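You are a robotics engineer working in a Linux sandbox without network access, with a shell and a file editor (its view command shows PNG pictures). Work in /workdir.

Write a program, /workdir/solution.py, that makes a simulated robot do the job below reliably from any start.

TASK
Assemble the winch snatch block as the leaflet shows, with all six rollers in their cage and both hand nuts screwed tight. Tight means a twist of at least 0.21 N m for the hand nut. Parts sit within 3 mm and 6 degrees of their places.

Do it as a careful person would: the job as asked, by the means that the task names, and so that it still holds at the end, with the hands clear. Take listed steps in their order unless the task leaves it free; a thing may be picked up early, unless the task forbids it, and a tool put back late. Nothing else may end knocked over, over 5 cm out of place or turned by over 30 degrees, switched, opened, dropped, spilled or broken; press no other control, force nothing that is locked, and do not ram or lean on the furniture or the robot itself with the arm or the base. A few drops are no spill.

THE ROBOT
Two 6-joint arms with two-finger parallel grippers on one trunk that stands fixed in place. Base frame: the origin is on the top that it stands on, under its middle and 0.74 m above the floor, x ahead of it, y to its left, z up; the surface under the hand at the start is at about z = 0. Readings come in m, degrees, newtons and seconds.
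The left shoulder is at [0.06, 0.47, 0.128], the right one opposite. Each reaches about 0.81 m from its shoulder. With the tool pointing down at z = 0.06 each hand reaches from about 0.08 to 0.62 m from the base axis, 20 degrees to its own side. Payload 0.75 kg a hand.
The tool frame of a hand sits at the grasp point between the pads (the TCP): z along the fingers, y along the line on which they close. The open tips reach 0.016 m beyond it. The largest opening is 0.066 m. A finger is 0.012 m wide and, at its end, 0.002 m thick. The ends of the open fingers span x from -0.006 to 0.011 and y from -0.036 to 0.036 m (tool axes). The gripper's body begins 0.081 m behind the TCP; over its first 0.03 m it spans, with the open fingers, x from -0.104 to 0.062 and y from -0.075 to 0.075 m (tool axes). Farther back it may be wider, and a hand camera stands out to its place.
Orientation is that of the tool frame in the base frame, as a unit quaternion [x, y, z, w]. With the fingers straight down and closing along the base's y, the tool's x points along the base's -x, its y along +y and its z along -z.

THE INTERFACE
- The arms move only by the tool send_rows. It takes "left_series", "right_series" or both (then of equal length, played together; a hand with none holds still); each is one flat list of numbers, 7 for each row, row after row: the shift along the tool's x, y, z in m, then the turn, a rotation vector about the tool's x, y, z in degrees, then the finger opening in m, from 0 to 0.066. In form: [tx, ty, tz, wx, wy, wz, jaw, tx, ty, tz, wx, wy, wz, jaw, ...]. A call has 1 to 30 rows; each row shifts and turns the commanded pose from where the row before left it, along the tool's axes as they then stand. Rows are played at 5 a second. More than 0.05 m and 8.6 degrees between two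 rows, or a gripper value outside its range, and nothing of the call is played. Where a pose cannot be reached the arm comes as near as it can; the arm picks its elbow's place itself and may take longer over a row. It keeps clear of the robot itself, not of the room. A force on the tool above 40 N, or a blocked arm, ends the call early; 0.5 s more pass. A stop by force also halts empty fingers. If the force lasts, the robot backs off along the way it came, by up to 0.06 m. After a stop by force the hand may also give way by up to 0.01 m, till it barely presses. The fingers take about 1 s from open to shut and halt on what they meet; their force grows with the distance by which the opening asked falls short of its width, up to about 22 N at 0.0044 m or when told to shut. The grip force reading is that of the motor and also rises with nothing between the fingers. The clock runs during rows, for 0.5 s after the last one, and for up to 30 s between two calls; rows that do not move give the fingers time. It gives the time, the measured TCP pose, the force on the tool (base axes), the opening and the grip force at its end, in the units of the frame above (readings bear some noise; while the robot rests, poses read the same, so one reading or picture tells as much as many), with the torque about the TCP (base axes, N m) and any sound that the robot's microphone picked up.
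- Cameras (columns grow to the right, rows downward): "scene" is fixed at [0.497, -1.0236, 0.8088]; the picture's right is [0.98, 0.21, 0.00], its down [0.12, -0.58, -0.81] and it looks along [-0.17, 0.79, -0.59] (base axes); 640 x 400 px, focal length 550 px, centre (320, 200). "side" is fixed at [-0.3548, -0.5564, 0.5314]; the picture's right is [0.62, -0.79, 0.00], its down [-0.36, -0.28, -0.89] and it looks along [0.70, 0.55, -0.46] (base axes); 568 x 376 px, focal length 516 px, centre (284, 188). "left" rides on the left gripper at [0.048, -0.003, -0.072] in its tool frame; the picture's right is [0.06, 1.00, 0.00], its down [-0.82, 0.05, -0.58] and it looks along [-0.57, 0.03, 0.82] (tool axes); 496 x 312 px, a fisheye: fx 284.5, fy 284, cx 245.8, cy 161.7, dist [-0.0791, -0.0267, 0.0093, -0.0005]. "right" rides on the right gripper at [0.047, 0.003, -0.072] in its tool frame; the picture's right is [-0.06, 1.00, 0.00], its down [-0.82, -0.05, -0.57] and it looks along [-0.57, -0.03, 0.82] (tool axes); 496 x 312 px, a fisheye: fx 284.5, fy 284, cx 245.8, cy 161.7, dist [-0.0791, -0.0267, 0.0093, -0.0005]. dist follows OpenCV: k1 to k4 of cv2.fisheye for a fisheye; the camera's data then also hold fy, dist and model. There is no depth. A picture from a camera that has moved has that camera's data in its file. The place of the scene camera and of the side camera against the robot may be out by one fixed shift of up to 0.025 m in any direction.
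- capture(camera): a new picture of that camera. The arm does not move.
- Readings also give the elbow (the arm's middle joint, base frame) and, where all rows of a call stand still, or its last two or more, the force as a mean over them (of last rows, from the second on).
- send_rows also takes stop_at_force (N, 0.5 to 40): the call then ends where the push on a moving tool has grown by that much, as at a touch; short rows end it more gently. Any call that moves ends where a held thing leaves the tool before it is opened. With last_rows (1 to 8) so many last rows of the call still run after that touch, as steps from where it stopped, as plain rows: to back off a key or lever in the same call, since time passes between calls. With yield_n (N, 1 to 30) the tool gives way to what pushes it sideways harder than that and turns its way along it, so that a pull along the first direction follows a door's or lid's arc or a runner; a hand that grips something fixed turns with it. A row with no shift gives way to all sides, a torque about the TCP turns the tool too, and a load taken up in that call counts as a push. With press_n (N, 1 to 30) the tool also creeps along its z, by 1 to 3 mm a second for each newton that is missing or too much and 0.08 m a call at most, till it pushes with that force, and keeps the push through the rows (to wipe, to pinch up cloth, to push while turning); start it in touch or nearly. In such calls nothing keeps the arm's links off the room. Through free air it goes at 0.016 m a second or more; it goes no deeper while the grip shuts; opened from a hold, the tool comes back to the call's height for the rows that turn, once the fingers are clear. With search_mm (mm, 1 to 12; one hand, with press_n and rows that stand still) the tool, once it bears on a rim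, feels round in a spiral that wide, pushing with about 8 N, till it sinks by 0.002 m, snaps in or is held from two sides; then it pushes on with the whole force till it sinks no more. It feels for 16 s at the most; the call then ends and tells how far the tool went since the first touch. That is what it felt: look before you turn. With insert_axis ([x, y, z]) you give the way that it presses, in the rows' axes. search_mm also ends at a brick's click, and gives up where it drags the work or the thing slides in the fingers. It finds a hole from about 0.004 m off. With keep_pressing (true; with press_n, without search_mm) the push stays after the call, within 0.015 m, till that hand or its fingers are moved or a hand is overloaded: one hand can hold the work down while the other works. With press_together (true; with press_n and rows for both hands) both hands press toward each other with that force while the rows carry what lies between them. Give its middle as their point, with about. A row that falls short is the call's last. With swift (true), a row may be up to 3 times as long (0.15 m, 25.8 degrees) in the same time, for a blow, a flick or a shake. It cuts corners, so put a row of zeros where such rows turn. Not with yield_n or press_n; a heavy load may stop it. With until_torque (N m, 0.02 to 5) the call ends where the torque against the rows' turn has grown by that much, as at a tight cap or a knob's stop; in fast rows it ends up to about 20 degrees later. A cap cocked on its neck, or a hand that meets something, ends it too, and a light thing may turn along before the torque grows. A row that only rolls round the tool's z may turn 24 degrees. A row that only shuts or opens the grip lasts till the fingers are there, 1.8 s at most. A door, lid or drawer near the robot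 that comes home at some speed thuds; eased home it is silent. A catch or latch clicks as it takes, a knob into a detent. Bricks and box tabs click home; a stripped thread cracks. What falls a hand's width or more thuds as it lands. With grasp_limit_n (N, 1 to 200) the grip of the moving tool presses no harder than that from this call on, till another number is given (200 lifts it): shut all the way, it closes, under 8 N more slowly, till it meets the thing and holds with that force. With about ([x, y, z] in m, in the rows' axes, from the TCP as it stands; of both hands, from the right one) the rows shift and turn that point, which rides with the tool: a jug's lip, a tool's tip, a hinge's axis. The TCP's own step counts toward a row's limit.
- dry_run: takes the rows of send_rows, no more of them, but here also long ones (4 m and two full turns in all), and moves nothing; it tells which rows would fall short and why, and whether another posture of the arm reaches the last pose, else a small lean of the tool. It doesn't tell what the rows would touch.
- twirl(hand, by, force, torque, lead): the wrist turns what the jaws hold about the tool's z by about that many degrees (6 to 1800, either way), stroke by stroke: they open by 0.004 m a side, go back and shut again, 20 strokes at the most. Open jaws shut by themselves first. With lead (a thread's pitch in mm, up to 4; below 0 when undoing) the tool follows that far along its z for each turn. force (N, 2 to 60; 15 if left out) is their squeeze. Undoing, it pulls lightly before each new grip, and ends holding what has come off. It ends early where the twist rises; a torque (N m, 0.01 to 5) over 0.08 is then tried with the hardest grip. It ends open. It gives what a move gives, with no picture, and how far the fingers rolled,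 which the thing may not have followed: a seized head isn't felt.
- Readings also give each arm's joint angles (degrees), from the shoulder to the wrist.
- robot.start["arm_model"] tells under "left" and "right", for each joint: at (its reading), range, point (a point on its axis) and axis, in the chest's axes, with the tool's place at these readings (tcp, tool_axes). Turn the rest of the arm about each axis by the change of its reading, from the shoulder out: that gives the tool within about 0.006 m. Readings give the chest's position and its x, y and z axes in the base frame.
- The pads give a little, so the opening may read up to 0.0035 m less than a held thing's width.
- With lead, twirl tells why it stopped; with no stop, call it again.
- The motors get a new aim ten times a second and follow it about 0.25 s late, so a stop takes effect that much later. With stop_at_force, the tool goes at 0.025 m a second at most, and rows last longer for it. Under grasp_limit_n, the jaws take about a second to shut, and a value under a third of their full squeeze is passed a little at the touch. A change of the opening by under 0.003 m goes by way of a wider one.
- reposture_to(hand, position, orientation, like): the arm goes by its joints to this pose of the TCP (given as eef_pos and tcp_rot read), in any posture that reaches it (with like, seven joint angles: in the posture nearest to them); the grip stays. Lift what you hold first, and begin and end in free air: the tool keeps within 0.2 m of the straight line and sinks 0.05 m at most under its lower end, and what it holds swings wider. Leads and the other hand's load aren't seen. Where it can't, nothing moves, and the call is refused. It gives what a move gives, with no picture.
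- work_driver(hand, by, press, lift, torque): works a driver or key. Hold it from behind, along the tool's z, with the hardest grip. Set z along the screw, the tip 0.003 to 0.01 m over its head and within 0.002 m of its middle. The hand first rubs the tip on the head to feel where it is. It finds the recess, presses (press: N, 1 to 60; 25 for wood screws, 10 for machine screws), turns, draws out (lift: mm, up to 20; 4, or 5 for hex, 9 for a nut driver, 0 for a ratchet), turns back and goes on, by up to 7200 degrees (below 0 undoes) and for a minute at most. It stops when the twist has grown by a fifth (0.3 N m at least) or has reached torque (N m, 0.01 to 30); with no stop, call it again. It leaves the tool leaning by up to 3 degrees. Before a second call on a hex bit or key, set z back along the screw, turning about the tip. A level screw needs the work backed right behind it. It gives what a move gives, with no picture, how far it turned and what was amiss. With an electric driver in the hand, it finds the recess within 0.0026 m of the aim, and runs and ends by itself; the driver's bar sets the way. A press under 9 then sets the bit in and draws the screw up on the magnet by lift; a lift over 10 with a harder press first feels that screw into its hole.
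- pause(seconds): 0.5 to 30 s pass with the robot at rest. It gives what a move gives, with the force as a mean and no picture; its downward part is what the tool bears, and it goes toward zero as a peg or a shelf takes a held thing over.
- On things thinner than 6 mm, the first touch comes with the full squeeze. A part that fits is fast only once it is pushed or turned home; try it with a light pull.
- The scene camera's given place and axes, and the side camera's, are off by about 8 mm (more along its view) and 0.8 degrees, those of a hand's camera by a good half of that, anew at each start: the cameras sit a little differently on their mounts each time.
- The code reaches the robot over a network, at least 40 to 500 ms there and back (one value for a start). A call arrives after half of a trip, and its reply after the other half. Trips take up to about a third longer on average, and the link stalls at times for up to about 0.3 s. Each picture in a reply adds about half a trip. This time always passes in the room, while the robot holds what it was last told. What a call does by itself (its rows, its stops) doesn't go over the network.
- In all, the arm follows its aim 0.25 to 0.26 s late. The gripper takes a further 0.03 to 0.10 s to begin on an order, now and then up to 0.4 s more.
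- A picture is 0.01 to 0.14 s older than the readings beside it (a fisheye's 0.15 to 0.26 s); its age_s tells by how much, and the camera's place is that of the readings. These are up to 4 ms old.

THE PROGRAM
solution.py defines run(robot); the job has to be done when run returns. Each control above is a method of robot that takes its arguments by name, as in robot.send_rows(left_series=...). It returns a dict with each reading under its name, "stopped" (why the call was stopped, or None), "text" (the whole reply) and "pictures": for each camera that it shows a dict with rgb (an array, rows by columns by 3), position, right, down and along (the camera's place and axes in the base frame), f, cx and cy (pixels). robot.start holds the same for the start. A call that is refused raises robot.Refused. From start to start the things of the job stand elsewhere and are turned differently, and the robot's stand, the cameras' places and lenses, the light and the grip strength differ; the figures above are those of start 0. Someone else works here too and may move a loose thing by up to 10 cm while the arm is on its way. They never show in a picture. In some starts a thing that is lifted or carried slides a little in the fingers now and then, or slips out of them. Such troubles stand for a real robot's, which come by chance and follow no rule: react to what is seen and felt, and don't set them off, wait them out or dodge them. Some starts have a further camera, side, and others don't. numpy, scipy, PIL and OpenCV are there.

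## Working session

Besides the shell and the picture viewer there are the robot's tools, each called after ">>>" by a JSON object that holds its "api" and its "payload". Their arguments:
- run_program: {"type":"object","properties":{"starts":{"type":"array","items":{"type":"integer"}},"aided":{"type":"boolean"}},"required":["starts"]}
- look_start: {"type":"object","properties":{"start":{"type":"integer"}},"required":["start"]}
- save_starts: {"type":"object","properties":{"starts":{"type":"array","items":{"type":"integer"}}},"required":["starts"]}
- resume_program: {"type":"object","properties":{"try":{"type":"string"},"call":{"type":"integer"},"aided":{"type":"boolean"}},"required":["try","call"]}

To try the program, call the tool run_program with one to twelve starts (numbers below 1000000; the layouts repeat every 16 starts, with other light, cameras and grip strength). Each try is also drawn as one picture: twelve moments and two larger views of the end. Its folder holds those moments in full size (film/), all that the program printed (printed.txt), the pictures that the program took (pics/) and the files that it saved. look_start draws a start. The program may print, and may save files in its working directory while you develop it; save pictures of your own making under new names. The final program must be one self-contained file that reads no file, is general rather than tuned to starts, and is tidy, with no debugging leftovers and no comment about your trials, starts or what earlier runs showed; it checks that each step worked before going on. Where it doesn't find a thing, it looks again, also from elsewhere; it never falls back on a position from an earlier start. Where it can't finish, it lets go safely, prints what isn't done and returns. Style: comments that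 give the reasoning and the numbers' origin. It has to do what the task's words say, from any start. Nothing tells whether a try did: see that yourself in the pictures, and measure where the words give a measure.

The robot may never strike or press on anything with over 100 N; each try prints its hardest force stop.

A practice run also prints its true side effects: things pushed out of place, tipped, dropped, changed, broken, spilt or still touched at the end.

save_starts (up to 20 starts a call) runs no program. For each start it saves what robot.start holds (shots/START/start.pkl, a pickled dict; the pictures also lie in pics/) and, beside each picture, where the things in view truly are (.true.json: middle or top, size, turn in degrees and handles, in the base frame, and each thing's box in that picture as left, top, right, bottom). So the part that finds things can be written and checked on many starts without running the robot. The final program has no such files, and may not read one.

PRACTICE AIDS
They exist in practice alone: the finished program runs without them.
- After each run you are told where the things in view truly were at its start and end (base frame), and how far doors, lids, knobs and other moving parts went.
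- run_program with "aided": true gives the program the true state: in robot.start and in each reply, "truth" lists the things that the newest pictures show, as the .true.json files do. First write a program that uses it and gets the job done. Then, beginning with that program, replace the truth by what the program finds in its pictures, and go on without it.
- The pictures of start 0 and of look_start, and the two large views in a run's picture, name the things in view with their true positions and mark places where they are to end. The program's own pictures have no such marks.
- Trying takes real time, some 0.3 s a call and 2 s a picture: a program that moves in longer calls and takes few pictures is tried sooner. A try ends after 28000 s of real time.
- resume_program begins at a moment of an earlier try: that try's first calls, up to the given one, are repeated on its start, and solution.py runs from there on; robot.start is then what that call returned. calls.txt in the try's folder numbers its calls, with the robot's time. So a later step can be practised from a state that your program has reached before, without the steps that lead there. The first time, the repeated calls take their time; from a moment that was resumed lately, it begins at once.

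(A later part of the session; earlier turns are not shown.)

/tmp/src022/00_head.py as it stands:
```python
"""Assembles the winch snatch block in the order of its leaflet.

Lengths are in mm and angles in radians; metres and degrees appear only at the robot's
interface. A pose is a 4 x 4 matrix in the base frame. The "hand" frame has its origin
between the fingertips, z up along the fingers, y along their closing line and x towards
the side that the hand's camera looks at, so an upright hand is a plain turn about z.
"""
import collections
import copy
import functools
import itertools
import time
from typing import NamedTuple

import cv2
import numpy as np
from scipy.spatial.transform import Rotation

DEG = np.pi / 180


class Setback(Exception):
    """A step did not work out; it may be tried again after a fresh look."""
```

```bash
cd /workdir && cp dev/final_027.txt solution.py && cat dev/lg.sh && cat dev/h_steep.py 2>/dev/null; ls dev; ls runs 2>/dev/null | tail -20
```

```text
#!/bin/bash
# lg.sh RUN from to : compact log between calls
python3 - "$@" <<'P'
import sys,re,glob
f=glob.glob('/workdir/runs/'+sys.argv[1])[0]+'/log.txt'; a,b=int(sys.argv[2]),int(sys.argv[3]); out='';last=''
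for l in open(f):
    m=re.match(r'c(\d+) (\S+) (.*)',l)
    if not m or not a<=int(m[1])<=b or m[2]=='found': continue
    if m[2] in('lower','settle') and m[2]==last: out+=' '+m[3]
    else: out+='\n'+l.rstrip()[:170]
    last=m[2]
print(re.sub(r'(\] -?\d+)\.\d\d',r'\1',out))
P
# practice only: ferries the farthest parts with the steepest lean
def _steep(self,sh):
    arm=self.arms[1]; P=sorted((p for p in self.loose if p.shape is sh),key=lambda p:-arm.polar(p.pose)[0])
    for part in P:
        g=self.first_allowed(part,self.grips(part,[arm],FERRY_LEANS[-1:],GRIPS))
        if g: self.pick(part,g); self.set_down(g.arm,self.arms[0]); self.look_round(part.pose) if 0 else None; return
_tasks=Assembler.tasks
Assembler.tasks=lambda self:[t for t in _tasks(self)][:2]+[('steep',functools.partial(_steep,self,s)) for s in(RACE,BUSH,ROLLER,NUT,EYE)]
_print=print
def print(*a,**k):
    _print(*[str(x)[:110] if not k else x for x in a],**k)
an_ctl.py
arm_jointff.py
arm_sense_old.py
ba0.pkl
ba0.py
base0.py
build.sh
drops.py
final.py
final_023.txt
final_027.txt
fing0.py
fitlag.py
h_asm.py
h_base.py
h_ctl.py
h_drop.py
h_ik.py
h_nut.py
h_pick.py
h_shove.py
h_state.py
h_steep.py
h_survey.py
kin0.py
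lg.sh
lib.py
mock.py
off.py
pics.py
plot.py
raw.py
refind.py
sb.sh
showlog.py
src
sub.py
tr.py
tru.py
var.py
vis0.py
withstate.sh
026_start61
026_start62
026_start63
026_start72
027_start76
027_start77
027_start78
027_start79
027_start80
027_start81
027_start82
027_start83
027_start84
027_start85
027_start87
027_start88
028_start65
028_start79
028_start80
028_start81
```

```bash
cd /workdir && cat dev/src/00_head.py dev/src/20_arm.py
```

```text
"""Assembles the winch snatch block in the order of its leaflet.

The hand cameras survey the bench. Those pictures calibrate the arms, whose readings are
some millimetres and degrees off, and show where the parts lie. Each part is then sighted
from close by, picked up, measured in the fingers, lowered into its seat by feel, and looked
at there. The hand nuts are run down in strokes of the wrist until the twist is high enough.

Lengths are in mm and angles in radians; metres and degrees appear only at the robot's
interface. A pose is a 4 x 4 matrix in the base frame. The "hand" frame has its origin
between the fingertips, z up along the fingers, y along their closing line and x towards
the side that the hand's camera looks at, so an upright hand is a plain turn about z.
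"""
import collections
import copy
import functools
import itertools
import time
from typing import NamedTuple

import cv2
import numpy as np
from scipy.spatial.transform import Rotation

DEG = np.pi / 180


class Setback(Exception):
    """A step did not work out; it may be tried again after a fresh look."""
# ------------------------------------------------------------------------------- arms

# The hand frame in the tool frame; the fingertips' middle was triangulated from pictures.
HAND = pose((3.45, 0, 16), np.diag([-1.0, 1.0, -1.0]))
OPEN = 66.0
FULL_ROLL = 166 * DEG   # either way; the wrist's stops are at 175 degrees
# How far each joint trails its command, either way, before friction lets it move. These are
# three quarters of what was measured, as too much would make a joint jump when it reverses.
SLACK = np.array([0.12, 0.4, 0.3, 0.1, 0.1, 0.1]) * DEG
# A joint counts as reversed in full once it has to go back by twice this.
REVERSAL = np.array([0.03, 0.07, 0.06, 0.05, 0.05, 0.05]) * DEG

# What parts an arm's readings from the truth, with the spread that each term may have.
# These terms account for the camera's true pose to about 0.3 mm and 0.1 degrees.
OFFSET, FLEX, SHIFT, LEAN, MOUNT = (slice(0, 6), slice(6, 10), slice(10, 13),
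                                    slice(13, 15), slice(15, 18))
ERROR_SPREAD = np.r_[np.array([1.2, 0.5, 0.5, 3.5, 3.5, 1.5]) * DEG,  # joint zeros
                     np.array([0.1, 0.15, 0.3, 0.3]) * DEG,           # bending per N m
                     4, 4, 5, 0.5 * DEG, 0.5 * DEG,                   # the arm's foot
                     np.full(3, 0.35 * DEG)]                          # camera on its mount


class Linkage:
    """One arm's six joints: waist, shoulder, elbow, forearm roll, wrist pitch and roll."""

    def __init__(self, start, side):
        model = start["arm_model"][side]
        points = np.array(model["point"]) * 1000
        self.shoulder = points[1] + np.array(start["chest position"]) * 1000
        upper = points[3] - points[1]
        self.links = length([upper, points[5] - points[3],
                             np.array(model["tcp"]) * 1000 - points[5]])
        # The upper arm is cranked: the elbow lies ahead of where the shoulder's angle points.
        ahead = np.cross(model["axis"][1], (0, 0, 1))
        self.crank = np.arctan2(upper @ ahead, upper[2]) - model["at"][1] * DEG
        self.limits = np.delete(model["range"], 2, axis=0) * DEG
        self.errors = np.zeros(len(ERROR_SPREAD))
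        self.mid_bench = self.joints(pose((300, self.shoulder[1] / 3, 60)))

    def chain(self, q):
        """The hand's pose, and each joint's axis and a point on it."""
        waist = rot_z(q[0])
        elbow = self.shoulder + self.links[0] * waist @ rot_y(q[1] + self.crank)[:, 2]
        forearm = waist @ rot_y(q[1] + q[2]) @ rot_z(q[3])
        wrist = elbow + self.links[1] * forearm[:, 2]
        tool = forearm @ rot_y(q[4]) @ rot_z(q[5])
        axes = [waist[:, 2], waist[:, 1], waist[:, 1], forearm[:, 2], forearm[:, 1], tool[:, 2]]
        points = [self.shoulder, self.shoulder, elbow, wrist, wrist, wrist]
        return (pose(wrist + self.links[2] * tool[:, 2], tool) @ HAND,
                np.array(axes), np.array(points))

    def joints(self, hand):
        """Inverse of chain(); a pose out of reach gives a stretched elbow."""
        tool = hand @ inverse(HAND)
        wrist = tool[:3, 3] - self.links[2] * tool[:3, 2] - self.shoulder
        a, b = self.links[:2]
        bend = np.arccos(np.clip((wrist @ wrist - a * a - b * b) / (2 * a * b), -1, 1))
        waist = np.arctan2(wrist[1], wrist[0])
        upper = (np.arctan2(length(wrist[:2]), wrist[2])
                 - np.arctan2(b * np.sin(bend), a + b * np.cos(bend)))
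        rest = (rot_z(waist) @ rot_y(upper + bend)).T @ tool[:3, :3]
        return np.array([waist, upper - self.crank, bend + self.crank,
                         np.arctan2(rest[1, 2], rest[0, 2]), tilt_of(rest),
                         np.arctan2(rest[2, 1], -rest[2, 0])])

    def _weight_torques(self, q):
        """The torques in N m on the four middle joints, at about 8 N a link."""
        hand, axes, points = self.chain(q)
        middles = [(points[1] + points[2]) / 2, (points[2] + points[3]) / 2,
                   apply(hand, (0, 0, 125))]
        levers = np.array([sum(m - points[j] for m in middles[min(j, 3) - 1:])
                           for j in range(1, 5)])
        return 0.008 * (axes[1:5, 1] * levers[:, 0] - axes[1:5, 0] * levers[:, 1])

    def lag(self, q, sense):
        """How far the joints trail their command when they are driven in this sense.

        The shoulder also sags, and rubs harder, with its load; a fit over the whole reach.
        """
        load = self._weight_torques(q)[0]
        return SLACK * sense + np.eye(6)[1] * (1.0 - (0.235 - 0.075 * sense[1]) * load) * DEG

    def _misreading(self, q, errors):
        """True minus read joint angles: a false zero, and bending under the arm's weight."""
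        return errors[OFFSET] + np.r_[0, errors[FLEX] * self._weight_torques(q), 0]

    def _footing(self, errors):
        """Misplacement of the whole arm, such that SHIFT is the hand's error at mid-bench."""
        q = self.mid_bench
        bent = self.chain(q + self._misreading(q, errors))[0][:3, 3]
        lean = rot(np.r_[errors[LEAN], 0])
        return pose(self.chain(q)[0][:3, 3] + errors[SHIFT] - lean @ bent, lean)

    def true_pose(self, q, errors=None):
        errors = self.errors if errors is None else errors
        return self._footing(errors) @ self.chain(q + self._misreading(q, errors))[0]

    def readings_at(self, hand):
        """The joint readings at which the hand truly has this pose."""
        q = self.joints(inverse(self._footing(self.errors)) @ hand)
        return q - self._misreading(q - self.errors[OFFSET], self.errors)

    def reaches(self, hand, least_bend=20 * DEG):
        """A nearly straight elbow counts as out of reach: friction rules the arm there."""
        q = self.readings_at(hand)
        spare = np.minimum(q - self.limits[:, 0], self.limits[:, 1] - q)
        return q[2] - self.crank > least_bend and q[4] > 12 * DEG and spare.min() > 5 * DEG


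class Arm:
    """Moves one hand to true poses, making up for the friction in its joints."""

    def __init__(self, robot, side):
        self.robot, self.side = robot, side
        self.linkage = Linkage(robot.start, side)
        self._take(robot.start)
        self.mount = inverse(self.read) @ camera_pose(robot.start["pictures"][side])
        self.aim = self.read        # the commanded pose, in the terms of the readings
        self.plan = self.hand       # the true pose that this command is meant to give
        self.lead = np.zeros(2)     # how far aside of a goal the plan has to lie to hit it
        self.sense = np.zeros(6)    # the way each joint was last driven, -1 to 1
        self.jaw = OPEN             # the commanded opening
        self.load = None            # the part in the fingers
        self.held = np.eye(4)       # its pose in the hand frame

    def _take(self, reply):
        self.reply = reply
        self.read = pose(np.array(reply[self.side + "_eef_pos"]) * 1000,
                         Rotation.from_quat(reply[self.side + "_tcp_rot"]).as_matrix()) @ HAND
        self.q = self.linkage.joints(self.read)
        self.opening = reply[self.side + "_opening"] * 1000

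    @property
    def hand(self):
        return self.linkage.true_pose(self.q)

    @property
    def tip(self):
        """The point, in the hand frame, that has to land exactly."""
        return self.held[:3, 3] if self.load else np.zeros(3)

    @property
    def push(self):
        """The upward force on the hand in N, the joints' friction included."""
        return self.reply[self.side + "_wrist_force"][2]

    @property
    def twist(self):
        """The torque in N m that resists a clockwise turn, the wrist's friction included."""
        return self.reply[self.side + "_torque"][2]

    def grips(self, width):
        """Whether the fingers are shut on something this wide; their pads give by up to 3.5 mm."""
        return self.jaw == 0 and width - 4 < self.opening < width + 2

    def bearing(self, position):
        offset = np.asarray(position)[:2] - self.linkage.shoulder[:2]
        return np.arctan2(offset[1], offset[0])

    def look(self):
        time.sleep(0.2)   # a picture is about that old, and must not show the arm still moving
        return View(self, self.robot.capture(camera=self.side)["pictures"][self.side])

    def _rows(self, aims):
        """Rows that lead the command through these poses, within the row limits."""
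        rows = []
        tools = [aim @ inverse(HAND) for aim in [self.aim, *aims]]
        for old, new in zip(tools, tools[1:]):
            twist = twist_between(old, new)
            count = 1 + int(max(length(twist[:3]) / 49, length(twist[3:]) / (8.5 * DEG)))
            for i in range(count):
                axes = nudged(old, twist * i / count)[:3, :3]
                rows.append([*(twist[:3] @ axes / count / 1000),
                             *(twist[3:] @ axes / count / DEG), self.jaw / 1000])
        return rows

    def _series(self, rows):
        return {self.side + "_series": [float(value) for row in rows for value in row]}

    def _play(self, rows, **options):
        for i in range(0, len(rows), 30):
            try:
                self._take(self.robot.send_rows(**self._series(rows[i:i + 30]), **options))
            except self.robot.Refused as refusal:
                raise Setback(f"the {self.side} arm refused a move: {refusal}") from refusal
            if self.reply["stopped"] or "out of reach" in self.reply["text"]:
                # After a stop the robot takes the measured pose for its command.
                self.aim, self.plan = self.read, self.hand
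                raise Setback(f"the {self.side} arm stopped: "
                              f"{self.reply['stopped'] or 'pose out of reach'}")

    def _send(self, aims):
        self._play(self._rows(aims))
        self.aim = aims[-1]

    def follow(self, path, rest=0):
        """Leads the hand through these poses, a row each.

        Where a joint reverses, its command jumps across the slack. Otherwise the wrist would
        start before the shoulder, and swing the fingers some 6 mm aside.
        """
        aims, goals = [], [self.linkage.readings_at(hand) for hand in (self.plan, *path)]
        for old, new in zip(goals, goals[1:]):
            self.sense = np.clip(self.sense + (new - old) / REVERSAL, -1, 1)
            aims.append(self.linkage.chain(new + self.linkage.lag(new, self.sense))[0])
        self.plan = path[-1]
        self._send(aims + aims[-1:] * rest)

    def admits(self, path):
        """Whether the robot finds that this path keeps the arm clear of its own body."""
        goals = map(self.linkage.readings_at, path[::-max(4, len(path) // 15)][::-1])
        aims = [self.aim] + [self.linkage.chain(q)[0] for q in goals]
        moves = [HAND @ inverse(old) @ new @ inverse(HAND) for old, new in zip(aims, aims[1:])]
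        rows = [[*m[:3, 3] / 1000, *rotvec(m[:3, :3]) / DEG, self.jaw / 1000] for m in moves]
        try:
            return "robot's body" not in self.robot.dry_run(**self._series(rows))["text"]
        except self.robot.Refused:   # too long a way for a dry run; the move itself will tell
            return True

    def roll(self, angle, **options):
        """Turns the wrist alone, anticlockwise as seen from above."""
        count = 1 + int(abs(angle) / (23.5 * DEG))
        self._play([[0, 0, 0, 0, 0, -angle / count / DEG, self.jaw / 1000]] * count, **options)
        turn = inverse(HAND) @ pose(axes=rot_z(-angle)) @ HAND
        self.aim, self.plan = self.aim @ turn, self.plan @ turn

    def polar(self, hand):
        """A pose as the arm has it: radius, bearing, height, roll and a lean vector."""
        bearing = self.bearing(hand[:3, 3])
        return np.r_[length(hand[:2, 3] - self.linkage.shoulder[:2]), bearing, hand[2, 3],
                     wrap(yaw_of(hand) - bearing), rotvec(rot_z(-yaw_of(hand)) @ hand[:3, :3])]

    def from_polar(self, radius, bearing, z, roll, *lean):
        return pose(self.linkage.shoulder * (1, 1, 0) + polar(radius, bearing, z),
                    rot_z(bearing + roll) @ rot(lean or (0, 0, 0)))

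    def within_reach(self, hand):
        """The pose, rolled, leant and shifted along the arm just as far as it needs to be."""
        radial = polar(1, self.bearing(hand[:3, 3]))
        side = 1 if self.polar(hand)[0] > 200 else -1
        for _ in range(30):
            roll = self.polar(hand)[3]
            wrist = wrap(self.linkage.readings_at(hand)[5] + roll) - roll
            hand = hand @ pose(axes=rot_z(wrist - np.clip(wrist, -FULL_ROLL, FULL_ROLL)))
            if self.linkage.reaches(hand):
                return hand
            hand = nudged(hand, side * np.r_[-2 * radial, np.cross(radial, (0, 0, 2 * DEG))])
        raise Setback(f"the {self.side} arm cannot reach a place")

    def way(self, stations, pace):
        """Poses from here through the stations, at so many mm a row.

        The way curves round the arm's foot, and the hand turns as its wrist allows.
        """
        path, stations = [], [self.plan, *stations]
        for start, end in zip(stations, stations[1:]):
            old, new = self.polar(start), self.polar(end)
            change = new - old
            turn = np.hypot(change[1] + change[3], length(change[4:]))
            count = 1 + int(max(length(end[:3, 3] - start[:3, 3]) / pace, turn / (7.5 * DEG)))
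            path += [self.from_polar(*at) for at in np.linspace(old, new, count + 1)[1:]]
        return [self.within_reach(hand) for hand in path]

    def miss(self, goal):
        return apply(goal, self.tip) - apply(self.hand, self.tip)

    def lower(self, goal, pace=4.0, free=0.0, steering=0.5):
        """Sinks to the goal, or until something holds it up; gives the height that is left.

        Each step takes up a share of the sideways miss. Within "free" mm from the start nothing
        is in the way, so the steps are long there. A touch shows in two ways at once: the hand
        falls behind its command, and the force grows, by about 1 N for each mm of that.
        """
        gap, behind = -self.miss(goal)[2], 0.0
        pushes = [4.0]   # what friction alone usually shows on the way down
        wary = max(gap - free, 0)
        while (gap > 0.6 and behind < 16
               and self.push < np.median(pushes) + (12 if behind < 2 else 5)):
            step = max(np.clip(gap, 1, pace), 0.65 * (gap - wary))
            end = pose((*self.lead, self.plan[2, 3] - goal[2, 3] - step)) @ goal
            self.follow(self.way([end], max(2.1, step / 4)))
            miss = self.miss(goal)
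            self.lead = np.clip(self.lead + steering * miss[:2], -6, 6)
            gap, behind = -miss[2], max(0.0, behind + min(step, pace) - 1.5 * (gap + miss[2]))
            pushes += [] if behind else [self.push]
            note("lower", None, [], miss @ rot_z(self.q[0]), self.push)
        return gap

    def approach(self, goal):
        if self.lower(raised(goal, 0.6), free=np.inf) > 5:
            raise Setback(f"something is in the {self.side} hand's way")

    def rise(self, height):
        """Goes straight up, gently at first while the joints reverse."""
        height += self.hand[2, 3] - self.plan[2, 3]
        self.follow(self.way([raised(self.plan, z) for z in (2, 5, 10) if z < height]
                             + [raised(self.plan, height)], 12))

    def fingers(self, opening):
        self.jaw = float(np.clip(opening, 0, OPEN))
        self._send([self.aim] * 2)
```

```bash
cd /workdir && cat dev/src/50_plan.py dev/src/60_bench.py
```

```text
# ----------------------------------------------------------------- grips and clearances

def grip(z, width, at=(0, 0), yaws=range(0, 360, 15)):
    """Hand poses in a part's frame that close on so much width, with the tips at height z."""
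    return width, [pose((*at, z), rot_z(yaw * DEG)) for yaw in yaws]


def turning_grip(z, width, yaws):
    """The same with the part on the wrist's axis, which is not quite the fingertips' middle."""
    return width, [hold @ pose((-HAND[0, 3], 0, 0)) for hold in grip(z, width, yaws=yaws)[1]]


GRIPS = {
    # The cheek is gripped along its length, so that its weight cannot swivel it.
    UPPER_CHEEK: grip(7, 18, KNOB, (90, 270)),
    # A washer overhangs its riser; where it lies flat, what is under it limits the depth.
    WASHER: (56, grip(-2.5, 0)[1] + grip(1, 0)[1]),
    # The sheave is wider than the jaws. Gripped deeper, the inner finger would foul the stud.
    SHEAVE: (26, [turn @ pose((0, side * 41.8, 0)) for turn in grip(10, 0)[1] for side in (-1, 1)]),
    # These three end up flush in the sheave's bore, so they are held by their tops.
    RACE: grip(10, 32),
    CAGE: grip(12.5, 56, yaws=range(0, 360, 60)),
    ROLLER: grip(10.5, 12),
    BUSH: grip(15, 24.4),
    EYE: grip(4, 18, (31, 0), (0, 180)),
    NUT: turning_grip(3, 30, range(0, 360, 45)),
}
GRIPS.update({lying: grip(lying.height / 2 - 3, GRIPS[shape][0], yaws=(0, 180))
              for shape, lying in LYING.items()})
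# A part that lies up against something can only be taken by its ends, or through its holes.
SPARE_GRIPS = {lying: (shape.height, [pose((0, aside, 0)) @ hold @ pose(axes=rot_z(90 * DEG))
                                      for hold in GRIPS[lying][1] for aside in (-3, 3)])
               for shape, lying in LYING.items()}
SPARE_GRIPS[EYE] = grip(4, 42, (32.5, 0), (90, 270))
TRAVEL = 105   # fingertip height that carries any part clear over the studs, sag included


@functools.lru_cache(64)
def hand_points(opening):
    """Points on the fingers, and on the gripper's body with its camera, in the hand frame."""
    sections = np.array([np.interp(np.r_[0:12:2, 12:54:4, 64, 82], FINGER[:, 0], column)
                         for column in FINGER.T]).T
    fingers = [(x, side * (opening / 2 + y), z)
               for z, x0, x1, y0, y1 in sections for side in (-1, 1)
               for x in np.linspace(x0, x1, 5) for y in np.linspace(y0, y1, 2 + int(z / 15))]
    rail = itertools.product((-30, 40), (-75, -50, 50, 75), (92, 132))
    cameras = itertools.product((-65, 60, 85, 110), (-28, 0, 28), (92, 132, 172))
    return np.array([*fingers, *rail, *cameras])


def clearance(points, parts, cap=8.0):
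    """How near the points come to the parts or the furniture; beyond the cap all is alike."""
    least = min(cap, furniture_distance(points).min())
    for part in parts:
        near = ((length(points[:, :2] - part.position[:2]) < part.shape.radius + cap)
                & (points[:, 2] < part.position[2] + part.shape.height + cap))
        if near.any():
            least = min(least, part.distance(points[near]).min())
    return least


def rating(arm, hand, openings, parts):
    """How good a pose is to work in, lower being better; infinite if it will not do."""
    # A plan leaves more headroom than is needed later, as the real grip will differ a little.
    if not all(arm.linkage.reaches(raised(hand, z)) for z in (0, 30 if arm.load else 45)):
        return np.inf
    room = min(clearance(apply(hand, hand_points(opening)), parts) for opening in openings)
    q = arm.linkage.readings_at(hand)
    if room < 0.3 or abs(q[5]) > FULL_ROLL - (0 if arm.load else 5 * DEG):
        return np.inf
    # A tight spot, a wound-up wrist, a lean and a stretched elbow each make a miss likelier.
    stretch = 45 * DEG / (q[2] - arm.linkage.crank)
    return 12 / (room + 1) + q[5] ** 2 / 3 + tilt_of(hand) / (4 * DEG) + stretch ** 3
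# ---------------------------------------------------------------------------- the bench

# Hand stations (x, y, yaw, lean) 180 mm up, from which the cameras see every reachable
# place about three times. The wide spread of turns is what the calibration needs.
SURVEY = {
    "left": [(450, 350, -90, 30), (450, 245, -170, 15), (270, 175, -150, 15), (210, 175, -180, 30),
             (240, 105, -120, 30), (210, 35, 0, 30), (450, 70, 90, 30), (330, 315, 60, 30),
             (300, 315, 90, 15)],
    "right": [(300, -315, -60, 30), (480, -280, -60, 15), (390, -210, -30, 15), (180, -210, 0, 30),
              (180, -35, 0, 30), (240, -35, 120, 15), (240, -105, 120, 30), (270, -175, 150, 15),
              (420, -35, 180, 30), (590, -255, 170, 30), (420, -245, 90, 15), (480, -315, 90, 30),
              (360, -315, 90, 30)],
}
KIT = {LOWER_CHEEK: 1, UPPER_CHEEK: 1, SHEAVE: 1, WASHER: 2, EYE: 1, CAGE: 1, RACE: 1, NUT: 2,
       BUSH: 1, ROLLER: 6}   # large before small, as large parts have roller-like details
SEEN = 0.29   # parts get a support of 0.35 to 0.9, chance matches of their size 0.1 to 0.25
FAINT = 0.2   # will do for a part that is known to be there, in glare or shade


class Bench:
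    """What lies where, and moving the arms among it."""

    def __init__(self, robot):
        self.robot = robot
        self.arms = [Arm(robot, side) for side in SURVEY]
        self.trays, self.loose = [], []
        self.block = []      # the assembled parts, from the lower cheek on
        self.scenes = []     # the pictures and parts that the calibration rests on
        self.doubts = []     # places where something has only looked like a part
        self.setbacks = 0    # in the task at hand
        self.dice = np.random.default_rng(0)

    def whim(self):
        """A random cost that grows with each setback, so that no attempt just repeats the last."""
        return self.dice.uniform(0, 3 * min(self.setbacks, 3))

    def others(self, part=None):
        return [other for other in self.trays + self.loose + self.block if other is not part]

    def missing(self, shape):
        return KIT[shape] - sum(part.shape.upright is shape for part in self.loose + self.block)

    def nearest_arm(self, place):
        return min(self.arms, key=lambda arm: arm.polar(place)[0])

    def floor(self, position):
        """Height of the bench or tray under a place."""
        return 4 * any(tray.distance([*position[:2], tray.position[2]]) < 0 for tray in self.trays)

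    def route(self, arm, goal):
        """A path up, across and down to the goal, and whether it is known to be clear."""
        height = TRAVEL if arm.load or apart(arm.plan, goal) > 60 else TRAVEL - 20
        up, over = (raised(hand, max(0, height - hand[2, 3])) for hand in (arm.plan, goal))
        # If the camera's bracket would brush something, the hand turns at mid-reach instead.
        detour = [arm.from_polar(380, np.clip(bearing, -55 * DEG, 55 * DEG), z + 20, roll)
                  for _, bearing, z, roll, *_ in map(arm.polar, (up, over))]
        for stations in ([up, over], [up, *detour, over]):
            path = arm.way([*stations, goal], 25 if arm.load else 35)
            room = min(clearance(apply(hand, hand_points(OPEN)), ()) for hand in path[2:-2] or path)
            if room > 0 and arm.admits(path):
                return path, True
        return path, False

    def travel(self, arm, goal):
        """Takes the hand to the goal, with the other arm out of the way."""
        for other in self.arms:
            if other is not arm and abs(other.polar(other.hand)[1]) > 8 * DEG:
                self.park(other)
        arm.lead = np.zeros(2)
        arm.follow(self.route(arm, goal)[0], rest=2)

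    def park(self, arm):
        arm.follow(self.route(arm, arm.from_polar(300, 0, 200, 0))[0])

    def allowed(self, arm, hand):
        """Whether the robot would let the hand go to this pose."""
        return arm.admits(self.route(arm, hand)[0])

    def survey(self, turn=0):
        views = []
        for arm in self.arms:
            for x, y, yaw, lean in SURVEY[arm.side]:
                self.travel(arm, pose((x, y, 180), rot_z((yaw + turn) * DEG) @ rot_y(lean * DEG)))
                views.append(arm.look())
        return views

    def look_round(self, place):
        """A search in pictures from above a place, which reach some 120 mm beyond it."""
        arm = self.nearest_arm(place)
        radius, bearing = arm.polar(place)[:2]
        views = []
        for roll in np.array([-144, -72, 0, 72, 144]) * DEG:
            stations = (arm.from_polar(np.clip(radius, 220, 500) - back, bearing, 150, roll)
                        @ pose((-25, 0, 0)) for back in range(0, 120, 20))
            for hand in stations:
                room = clearance(apply(hand, hand_points(OPEN)), ())
                if arm.linkage.reaches(hand) and room > 5 and self.allowed(arm, hand):
                    self.travel(arm, hand)
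                    views.append(arm.look())
                    break
        return Search(views, (place[:2, 3] - 160, (320, 320)))

    def restock(self, search, height=2):
        """Adds those of the missing parts that the search shows, upright or fallen over."""
        sockets = [apply(pose(tray.position, rot_z(wrap(yaw_of(tray.pose), np.pi))), place)
                   for tray in self.trays for place in HOLDERS]
        enough = SEEN - 0.012 * self.setbacks   # by the last attempt this is down to FAINT

        def doubt(place):
            sunken = place[2] < self.floor(place) - 3 * height
            return sunken + 0.07 * sum(length((at - place)[:2]) < 8 for at in self.doubts + sockets)

        for shape in (*KIT, *LYING.values()):
            if self.missing(shape.upright):
                found = search.find(shape, self.missing(shape.upright), self.loose + self.block,
                                    height, doubt, dropped=bool(self.block and self.setbacks))
                self.loose += [part for part in found if part.evidence > enough]
                for part in found:
                    note("found", part, search.views[-5:] if self.block else [], part.evidence)

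    def take_stock(self):
        """Calibrates both arms on a survey, and finds the trays and the parts in it."""
        views = self.survey(self.whim())
        for arm in self.arms:
            fit_mount(arm, [view for view in views if view.arm is arm])
        calibrate_roughly(self.arms, views)
        # The parts that are found serve to calibrate better, which makes a second search surer.
        for height in (6, 2):
            search = Search(views)
            self.trays, self.loose = search.find(TRAY, 2, height=height), []
            self.restock(search, height)
            self.scenes = [(views, self.landmarks(self.loose, 1.5 * height))]
            if len(self.scenes[0][1]) < 5:
                raise Setback("too few parts are to be seen")
            calibrate_finely(self.arms, self.scenes)
        if self.loose[0].shape is not LOWER_CHEEK:
            raise Setback("the lower cheek is not to be seen")
        self.block = [self.loose.pop(0)]

    def landmarks(self, parts, tolerance):
        """Copies of the parts that rest level at a plausible height."""
        result = []
        for part in map(copy.copy, parts):
            floor = self.floor(part.position)
            part.levels = [z for z in {floor, *part.shape.levels} if (z == floor or floor and z > 4)
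                           and abs(z - part.position[2]) < tolerance]
            if part.levels and part.shape is not EYE:
                result.append(part)
        return result
```

```bash
cd /workdir && cat dev/src/70_handle.py
```

```text
# ----------------------------------------------------------------------- handling parts

# How far the hand can lean over the bench, towards its camera and away from it.
STEEPEST = np.array([-50, 34]) * DEG
# A leaning hand reaches 3.7 mm farther for each degree.
FERRY_LEANS = np.array([0, -12, 12, -24, 24, 34, -48]) * DEG


def locate(parts, view, others, extents, freedom):
    """Fits parts, as one, to a picture, from the three best shifts within the extents."""
    points, _, normals = map(np.concatenate, zip(*(view.visible_outline(p, others) for p in parts)))
    part, start, shifts = parts[0], parts[0].pose, lattice(extents, 0.7)
    fits = [(0.0, start)]
    if len(points):
        scores = shift_scores(view, points, normals, shifts, 1.5, view.clear)
        for _ in range(3):
            shift = shifts[scores.argmax()]
            scores[length(shifts - shift) < 1.8] = -np.inf
            carry(parts, pose(shift) @ start)
            fits.append((refine(part, [view], freedom, others, riders=parts[1:]), part.pose))
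    part.support, frame = max(fits, key=first)
    carry(parts, frame)
    return part.support


def turns(period):
    """A full circle of turns in steps of this period; with none, in steps of 15 degrees."""
    return [pose(axes=rot_z(a)) for a in np.arange(0, 2 * np.pi - 1e-6, period or 15 * DEG)]


class Grip(NamedTuple):
    cost: float
    arm: Arm
    hold: np.ndarray   # the hand's pose in the part's frame
    width: float       # of the part between the fingers
    opening: float     # of the fingers on their way in


class Handler(Bench):
    """Picks parts up and sets them down."""

    def __init__(self, robot):
        super().__init__(robot)
        self.handled = None   # the loose part that a setback would leave in an unknown place

    def best_allowed(self, arm, options):
        """The cheapest of these (cost, hand pose, ...) that the robot allows, if any."""
        usable = sorted((option for option in options if option[0] < np.inf), key=first)
        return next((option for option in usable if self.allowed(arm, option[1])), None)

    def first_allowed(self, part, grips):
        return next((grip for grip in grips if self.allowed(grip.arm, part.pose @ grip.hold)), None)

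    def grips(self, part, arms, leans, kinds):
        """The grips that there is room for, best first."""
        width, holds = kinds[part.shape]
        lowest, result = self.floor(part.position) + 0.3 - part.position[2], []
        for arm, hold, lean in itertools.product(arms, holds, leans):
            # A bore that lies beyond the fingertips is seen too much aslant to be aimed well,
            # and a deep grip holds better than a shallow one.
            drawback = max(0, inverse(hold)[0, 3]) / 5 + 2 * (hold - holds[0])[2, 3] + self.whim()
            hold = hold @ pose((0, 0, 2), rot_y(lean)) @ pose((0, 0, -2))
            hold[2, 3] = max(hold[2, 3], lowest + 5 * abs(np.sin(lean)))
            if apply(part.pose @ hold, hand_points(width))[:, 2].min() < -0.5:
                continue   # the part lies aslant, and a finger would meet the bench
            for play in (14, 7):
                opening = min(width + play, OPEN)
                cost = rating(arm, part.pose @ hold, (width, opening), self.others(part))
                result.append(Grip(cost + 7 / play + drawback, arm, hold, width, opening))
        return sorted((grip for grip in result if grip.cost < np.inf), key=first)

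    def placings(self, arm, part, hold, place):
        """Costs and hand poses for bringing a part to a place, in each of its like turns."""
        hands = [place @ turn @ hold for turn in turns(part.shape.period)]
        opening = GRIPS[part.shape][0] + 5
        return [(rating(arm, raised(hand, 4), (opening,), self.others(part)) + self.whim(), hand)
                for hand in hands]

    def close_on(self, arm, part, hand, width):
        """Lowers the open fingers round a part and shuts them."""
        opening = arm.jaw
        if arm.lower(hand) > 2.5:
            raise Setback(f"the fingers met something on their way round the {part.shape.name}")
        arm.fingers(0)
        if not arm.grips(width):
            arm.fingers(opening)
            self.doubts.append(part.position)
            raise Setback(f"the fingers did not close on the {part.shape.name}")

    def pick(self, part, grip):
        _, arm, hold, width, opening = grip
        note("pick", part, [], arm.side, grip.cost, arm.polar(part.pose @ hold)[0], tilt_of(hold) / DEG)
        self.handled, others = part, self.others(part)

        def sight(extent):
            view = arm.look()
            locate([part], view, others, (extent, extent, 0),
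                   spread(3, 0.7, 1.5 if part.shape is EYE else 0.2))
            note("sighted", part, [view], view.novelty(part))
            if part.support < (SEEN if part.shape is part.shape.upright else FAINT):
                self.doubts.append(part.position)
                raise Setback(f"the {part.shape.name} is not where it was")

        # One picture shows the whole part, and a second shows it from just above.
        arm.jaw = OPEN
        self.travel(arm, raised(part.pose @ hold, 45 + min(part.shape.radius, 60)))
        sight(5)
        above = raised(part.pose @ hold, min(part.shape.height - hold[2, 3] + 8, 22))
        if clearance(apply(above, hand_points(OPEN)), others) < 3:
            arm.fingers(opening)
        arm.approach(above)
        sight(2.5)
        arm.fingers(opening)
        self.close_on(arm, part, part.pose @ hold, width)
        held = inverse(arm.hand) @ part.pose
        # The fingers have centred the part between them.
        arm.load, arm.held = part, pose((0, -apply(held, hold[:3, 3])[1], 0)) @ held
        note("closed", None, [], pz(arm.held), arm.opening)
        arm.rise(25)

    def release(self, arm, opening):
        part = arm.load
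        part.pose, arm.load = arm.hand @ arm.held, None
        arm.fingers(opening)
        arm.rise(45)

    def free_places(self, part, taker, obstacles):
        """Random poses on the bare bench with room for the part, and their cost; best first."""
        spots = self.dice.uniform((100, -440, 0), (500, 440, 0), (6000, 3))
        grip_point = GRIPS[part.shape][1][0][:2, 3] * bool(part.shape.period)
        places = np.array([pose(spot, rot_z(self.dice.uniform(0, 2 * np.pi))) for spot in spots])
        places = places @ pose((*-grip_point, 0))
        room = np.inf
        for x, y, _, radius, *_ in part.shape.tubes:
            centres = (places @ (x, y, 2, 1))[:, :3]
            nearest = np.min([other.distance(centres + (0, 0, other.position[2]))
                              for other in obstacles], axis=0)
            room = np.minimum(room, np.minimum(nearest, furniture_distance(centres) - 28) - radius)
        # Best is a roomy place nearby, at about 400 mm, the middle of the taking arm's reach.
        reach = length((spots - taker.linkage.shoulder)[:, :2])
        costs = (((reach - 400) / 100) ** 4 + 60 / np.clip(room, 1, 40)
                 + length(spots - part.position) / 300)
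        return [(costs[i], places[i]) for i in np.argsort(costs) if room[i] > 8]

    def set_down(self, arm, taker, reserved=()):
        """Stands the held part on the bench, where the taking arm can get at it."""
        part, hold = arm.load, inverse(arm.held)
        # A part that was picked up lying stays some degrees aslant, and rocks upright when let go.
        lean = np.arctan2(-hold[2, 0], hold[2, 2])
        hold = hold @ pose(axes=rot_y(np.clip(lean, *STEEPEST) - lean))
        hold[2, 3] = max(hold[2, 3], 0)
        opening, obstacles = round(arm.opening) + 9, [*self.others(part), *reserved]
        options = ((cost + rating(arm, place @ hold, (opening,), obstacles), place @ hold)
                   for cost, place in self.free_places(part, taker, obstacles))
        best = self.best_allowed(arm, itertools.islice((o for o in options if o[0] < np.inf), 40))
        if not best:
            raise Setback(f"there is no room to set the {part.shape.name} down")
        self.travel(arm, raised(best[1], 45))
        arm.lower(raised(best[1], -8), pace=3, free=30)   # the touch ends it
        self.release(arm, opening)
        note("setdown", part, [])
        part.pose = pose((*part.position[:2], 0), rot_z(yaw_of(part.pose)))

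    def relocate(self, part, taker, reserved=()):
        """Brings a part to a handier place; the taking arm does so itself if it can.

        The hand takes a lying part leaning one way, and stands it up by leaning the other way.
        Where there is no room for that, it lays the part out in the open first.
        """
        ways = [(FERRY_LEANS, kinds) for kinds in (GRIPS, SPARE_GRIPS) if part.shape in kinds]
        if part.shape is not part.shape.upright:
            ways = [(STEEPEST[1:], GRIPS), (STEEPEST[:1], GRIPS), *ways]
        for (leans, kinds), arms in itertools.product(ways, ([taker], self.arms)):
            grip = self.first_allowed(part, self.grips(part, arms, leans, kinds))
            if grip:
                break
        else:
            self.handled = part
            self.doubts.append(part.position)
            raise Setback(f"there is no way to grip the {part.shape.name}")
        self.pick(part, grip)
        if leans is not FERRY_LEANS:
            ends = (grip.arm.held @ turn @ part.shape.tipped for turn in turns(np.pi))
            grip.arm.held, part.shape = min(ends, key=tilt_of), part.shape.upright
        self.set_down(grip.arm, taker, reserved)

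    def through_grips(self, part, place, leans):
        """The grips that serve both for picking the part up and at the place, best first."""
        result, placing = [], {}
        for grip in self.grips(part, self.arms, leans, GRIPS):
            # Grips that differ only by a turn of the part into itself place it alike.
            kind = (grip.arm, *inverse(grip.hold)[:3, 2:].round(1).flat)
            if kind not in placing:
                placing[kind] = min(map(first, self.placings(grip.arm, part, grip.hold, place)))
            result.append(grip._replace(cost=grip.cost + placing[kind]))
        return sorted((grip for grip in result if grip.cost < np.inf), key=first)

    def fetch(self, part, place, leans):
        """Picks the part up with a hand that can bring it to the place, and gives that arm.

        If no hand can do both with ease, or the part has fallen over, it is relocated first.
        A grip in the open costs about 10; one at full stretch or in a tight spot twice that.
        """
        for bearable in (20, 28, 36, np.inf):
            if part.shape is part.shape.upright:
                grips = self.through_grips(part, place, leans)
                grip = self.first_allowed(part, [grip for grip in grips if grip.cost < bearable])
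                if grip:
                    self.pick(part, grip)
                    return grip.arm
            self.relocate(part, self.nearest_arm(place))
        raise Setback(f"no hand can bring the {part.shape.name} to its place")
```

```bash
cd /workdir && grep -n -i "setback\|reach" runs/028_start65/log.txt | head -30; cat runs/028_start65/printed.txt | head -40; echo; grep -n -i "setback\|reach" runs/028_start81/log.txt | head; cat runs/028_start81/printed.txt | head -30
```

```text
106:c183 SETBACK the fingers did not close on the roller
107:c188 !! send_rows None | clock: 304.1 / right hand out of reach, approached as far as the arm can: row 4 (row 4: the arm can't take that pose from this posture; short by 0.006 m and 2.0 degrees) / right joints allow a turn about the tool's z of: [290.0, -70.0]
108:c188 SETBACK the right arm stopped: pose out of reach
109:c188 SETBACK the right arm cannot reach a place
110:c188 SETBACK the right arm cannot reach a place
111:c188 SETBACK the right arm cannot reach a place
112:c188 SETBACK the right arm cannot reach a place
113:c188 SETBACK the right arm cannot reach a place
114:c188 SETBACK the right arm cannot reach a place
115:c192 !! send_rows None | clock: 308.6 / right hand out of reach, approached as far as the arm can: row 3 (row 3: the arm can't take that pose from this posture; short by 0.005 m and 2.0 degrees) / right joints allow a turn about the tool's z of: [300.0, -60.0]
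116:c192 SETBACK the right arm stopped: pose out of reach
117:c196 !! send_rows None | clock: 312.7 / right hand out of reach, approached as far as the arm can: row 4 (row 4: the arm can't take that pose from this posture; short by 0.01 m and 5.0 degrees) / right joints allow a turn about the tool's z of: [300.0, -70.0]
118:c196 SETBACK the right arm stopped: pose out of reach
119:c200 !! send_rows None | clock: 315.9 / right hand out of reach, approached as far as the arm can: row 1 (row 1: the arm can't take that pose from this posture; short by 0.008 m and 6.0 degrees) / right joints allow a turn about the tool's z of: [310.0, -50.0]
120:c200 SETBACK the right arm stopped: pose out of reach
121:c204 !! send_rows None | clock: 320.2 / right hand out of reach, approached as far as the arm can: row 4 (row 4: the arm can't take that pose from this posture; short by 0.009 m and 5.0 degrees) / right joints allow a turn about the tool's z of: [300.0, -80.0]
122:c204 SETBACK the right arm stopped: pose out of reach
123:c208 !! send_rows None | clock: 323.5 / right hand out of reach, approached as far as the arm can: row 1 (row 1: the arm can't take that pose from this posture; short by 0.008 m and 5.0 degrees) / right joints allow a turn about the tool's z of: [320.0, -50.0]
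124:c208 SETBACK the right arm stopped: pose out of reach
125:c212 !! send_rows None | clock: 327.8 / right hand out of reach, approached as far as the arm can: row 4 (row 4: the arm can't take that pose from this posture; short by 0.007 m and 6.0 degrees) / right joints allow a turn about the tool's z of: [330.0, -60.0]
126:c212 SETBACK the right arm stopped: pose out of reach
127:c214 SETBACK the right arm cannot reach a place
128:c216 SETBACK the right arm cannot reach a place
Trying again, as the fingers did not close on the roller.
Trying again, as the right arm stopped: pose out of reach.
Trying again, as the right arm cannot reach a place.
Trying again, as the right arm cannot reach a place.
Trying again, as the right arm cannot reach a place.
Trying again, as the right arm cannot reach a place.
Trying again, as the right arm cannot reach a place.
Stopped, as the right arm cannot reach a place. Not done: steep, steep, steep.
Trying again, as the right arm stopped: pose out of reach.
Trying again, as the right arm stopped: pose out of reach.
Trying again, as the right arm stopped: pose out of reach.
Trying again, as the right arm stopped: pose out of reach.
Trying again, as the right arm stopped: pose out of reach.
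Trying again, as the right arm stopped: pose out of reach.
Trying again, as the right arm cannot reach a place.
The hands could not be withdrawn, as the right arm cannot reach a place.

71:c134 !! send_rows None | clock: 218.7 / right hand out of reach, approached as far as the arm can: row 1 (row 1: the arm can't take that pose from this posture; short by 0.0 m and 3.0 degrees) / right joints allow a turn about the tool's z of: [140.0, -210.0]
72:c134 SETBACK the right arm stopped: pose out of reach
163:c294 SETBACK the fingers met something on their way round the eye
178:c338 SETBACK the fingers met something on their way round the eye
191:c381 SETBACK the fingers met something on their way round the eye
206:c424 SETBACK the fingers met something on their way round the eye
221:c468 SETBACK the fingers met something on their way round the eye
236:c512 SETBACK the fingers met something on their way round the eye
250:c555 SETBACK the fingers met something on their way round the eye
264:c598 SETBACK the fingers met something on their way round the eye
Trying again, as the right arm stopped: pose out of reach.
Trying again, as the fingers met something on their way round the eye.
Trying again, as the fingers met something on their way round the eye.
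Trying again, as the fingers met something on their way round the eye.
Trying again, as the fingers met something on their way round the eye.
Trying again, as the fingers met something on their way round the eye.
Trying again, as the fingers met something on their way round the eye.
Trying again, as the fingers met something on their way round the eye.
Stopped, as the fingers met something on their way round the eye. Not done: steep.
```

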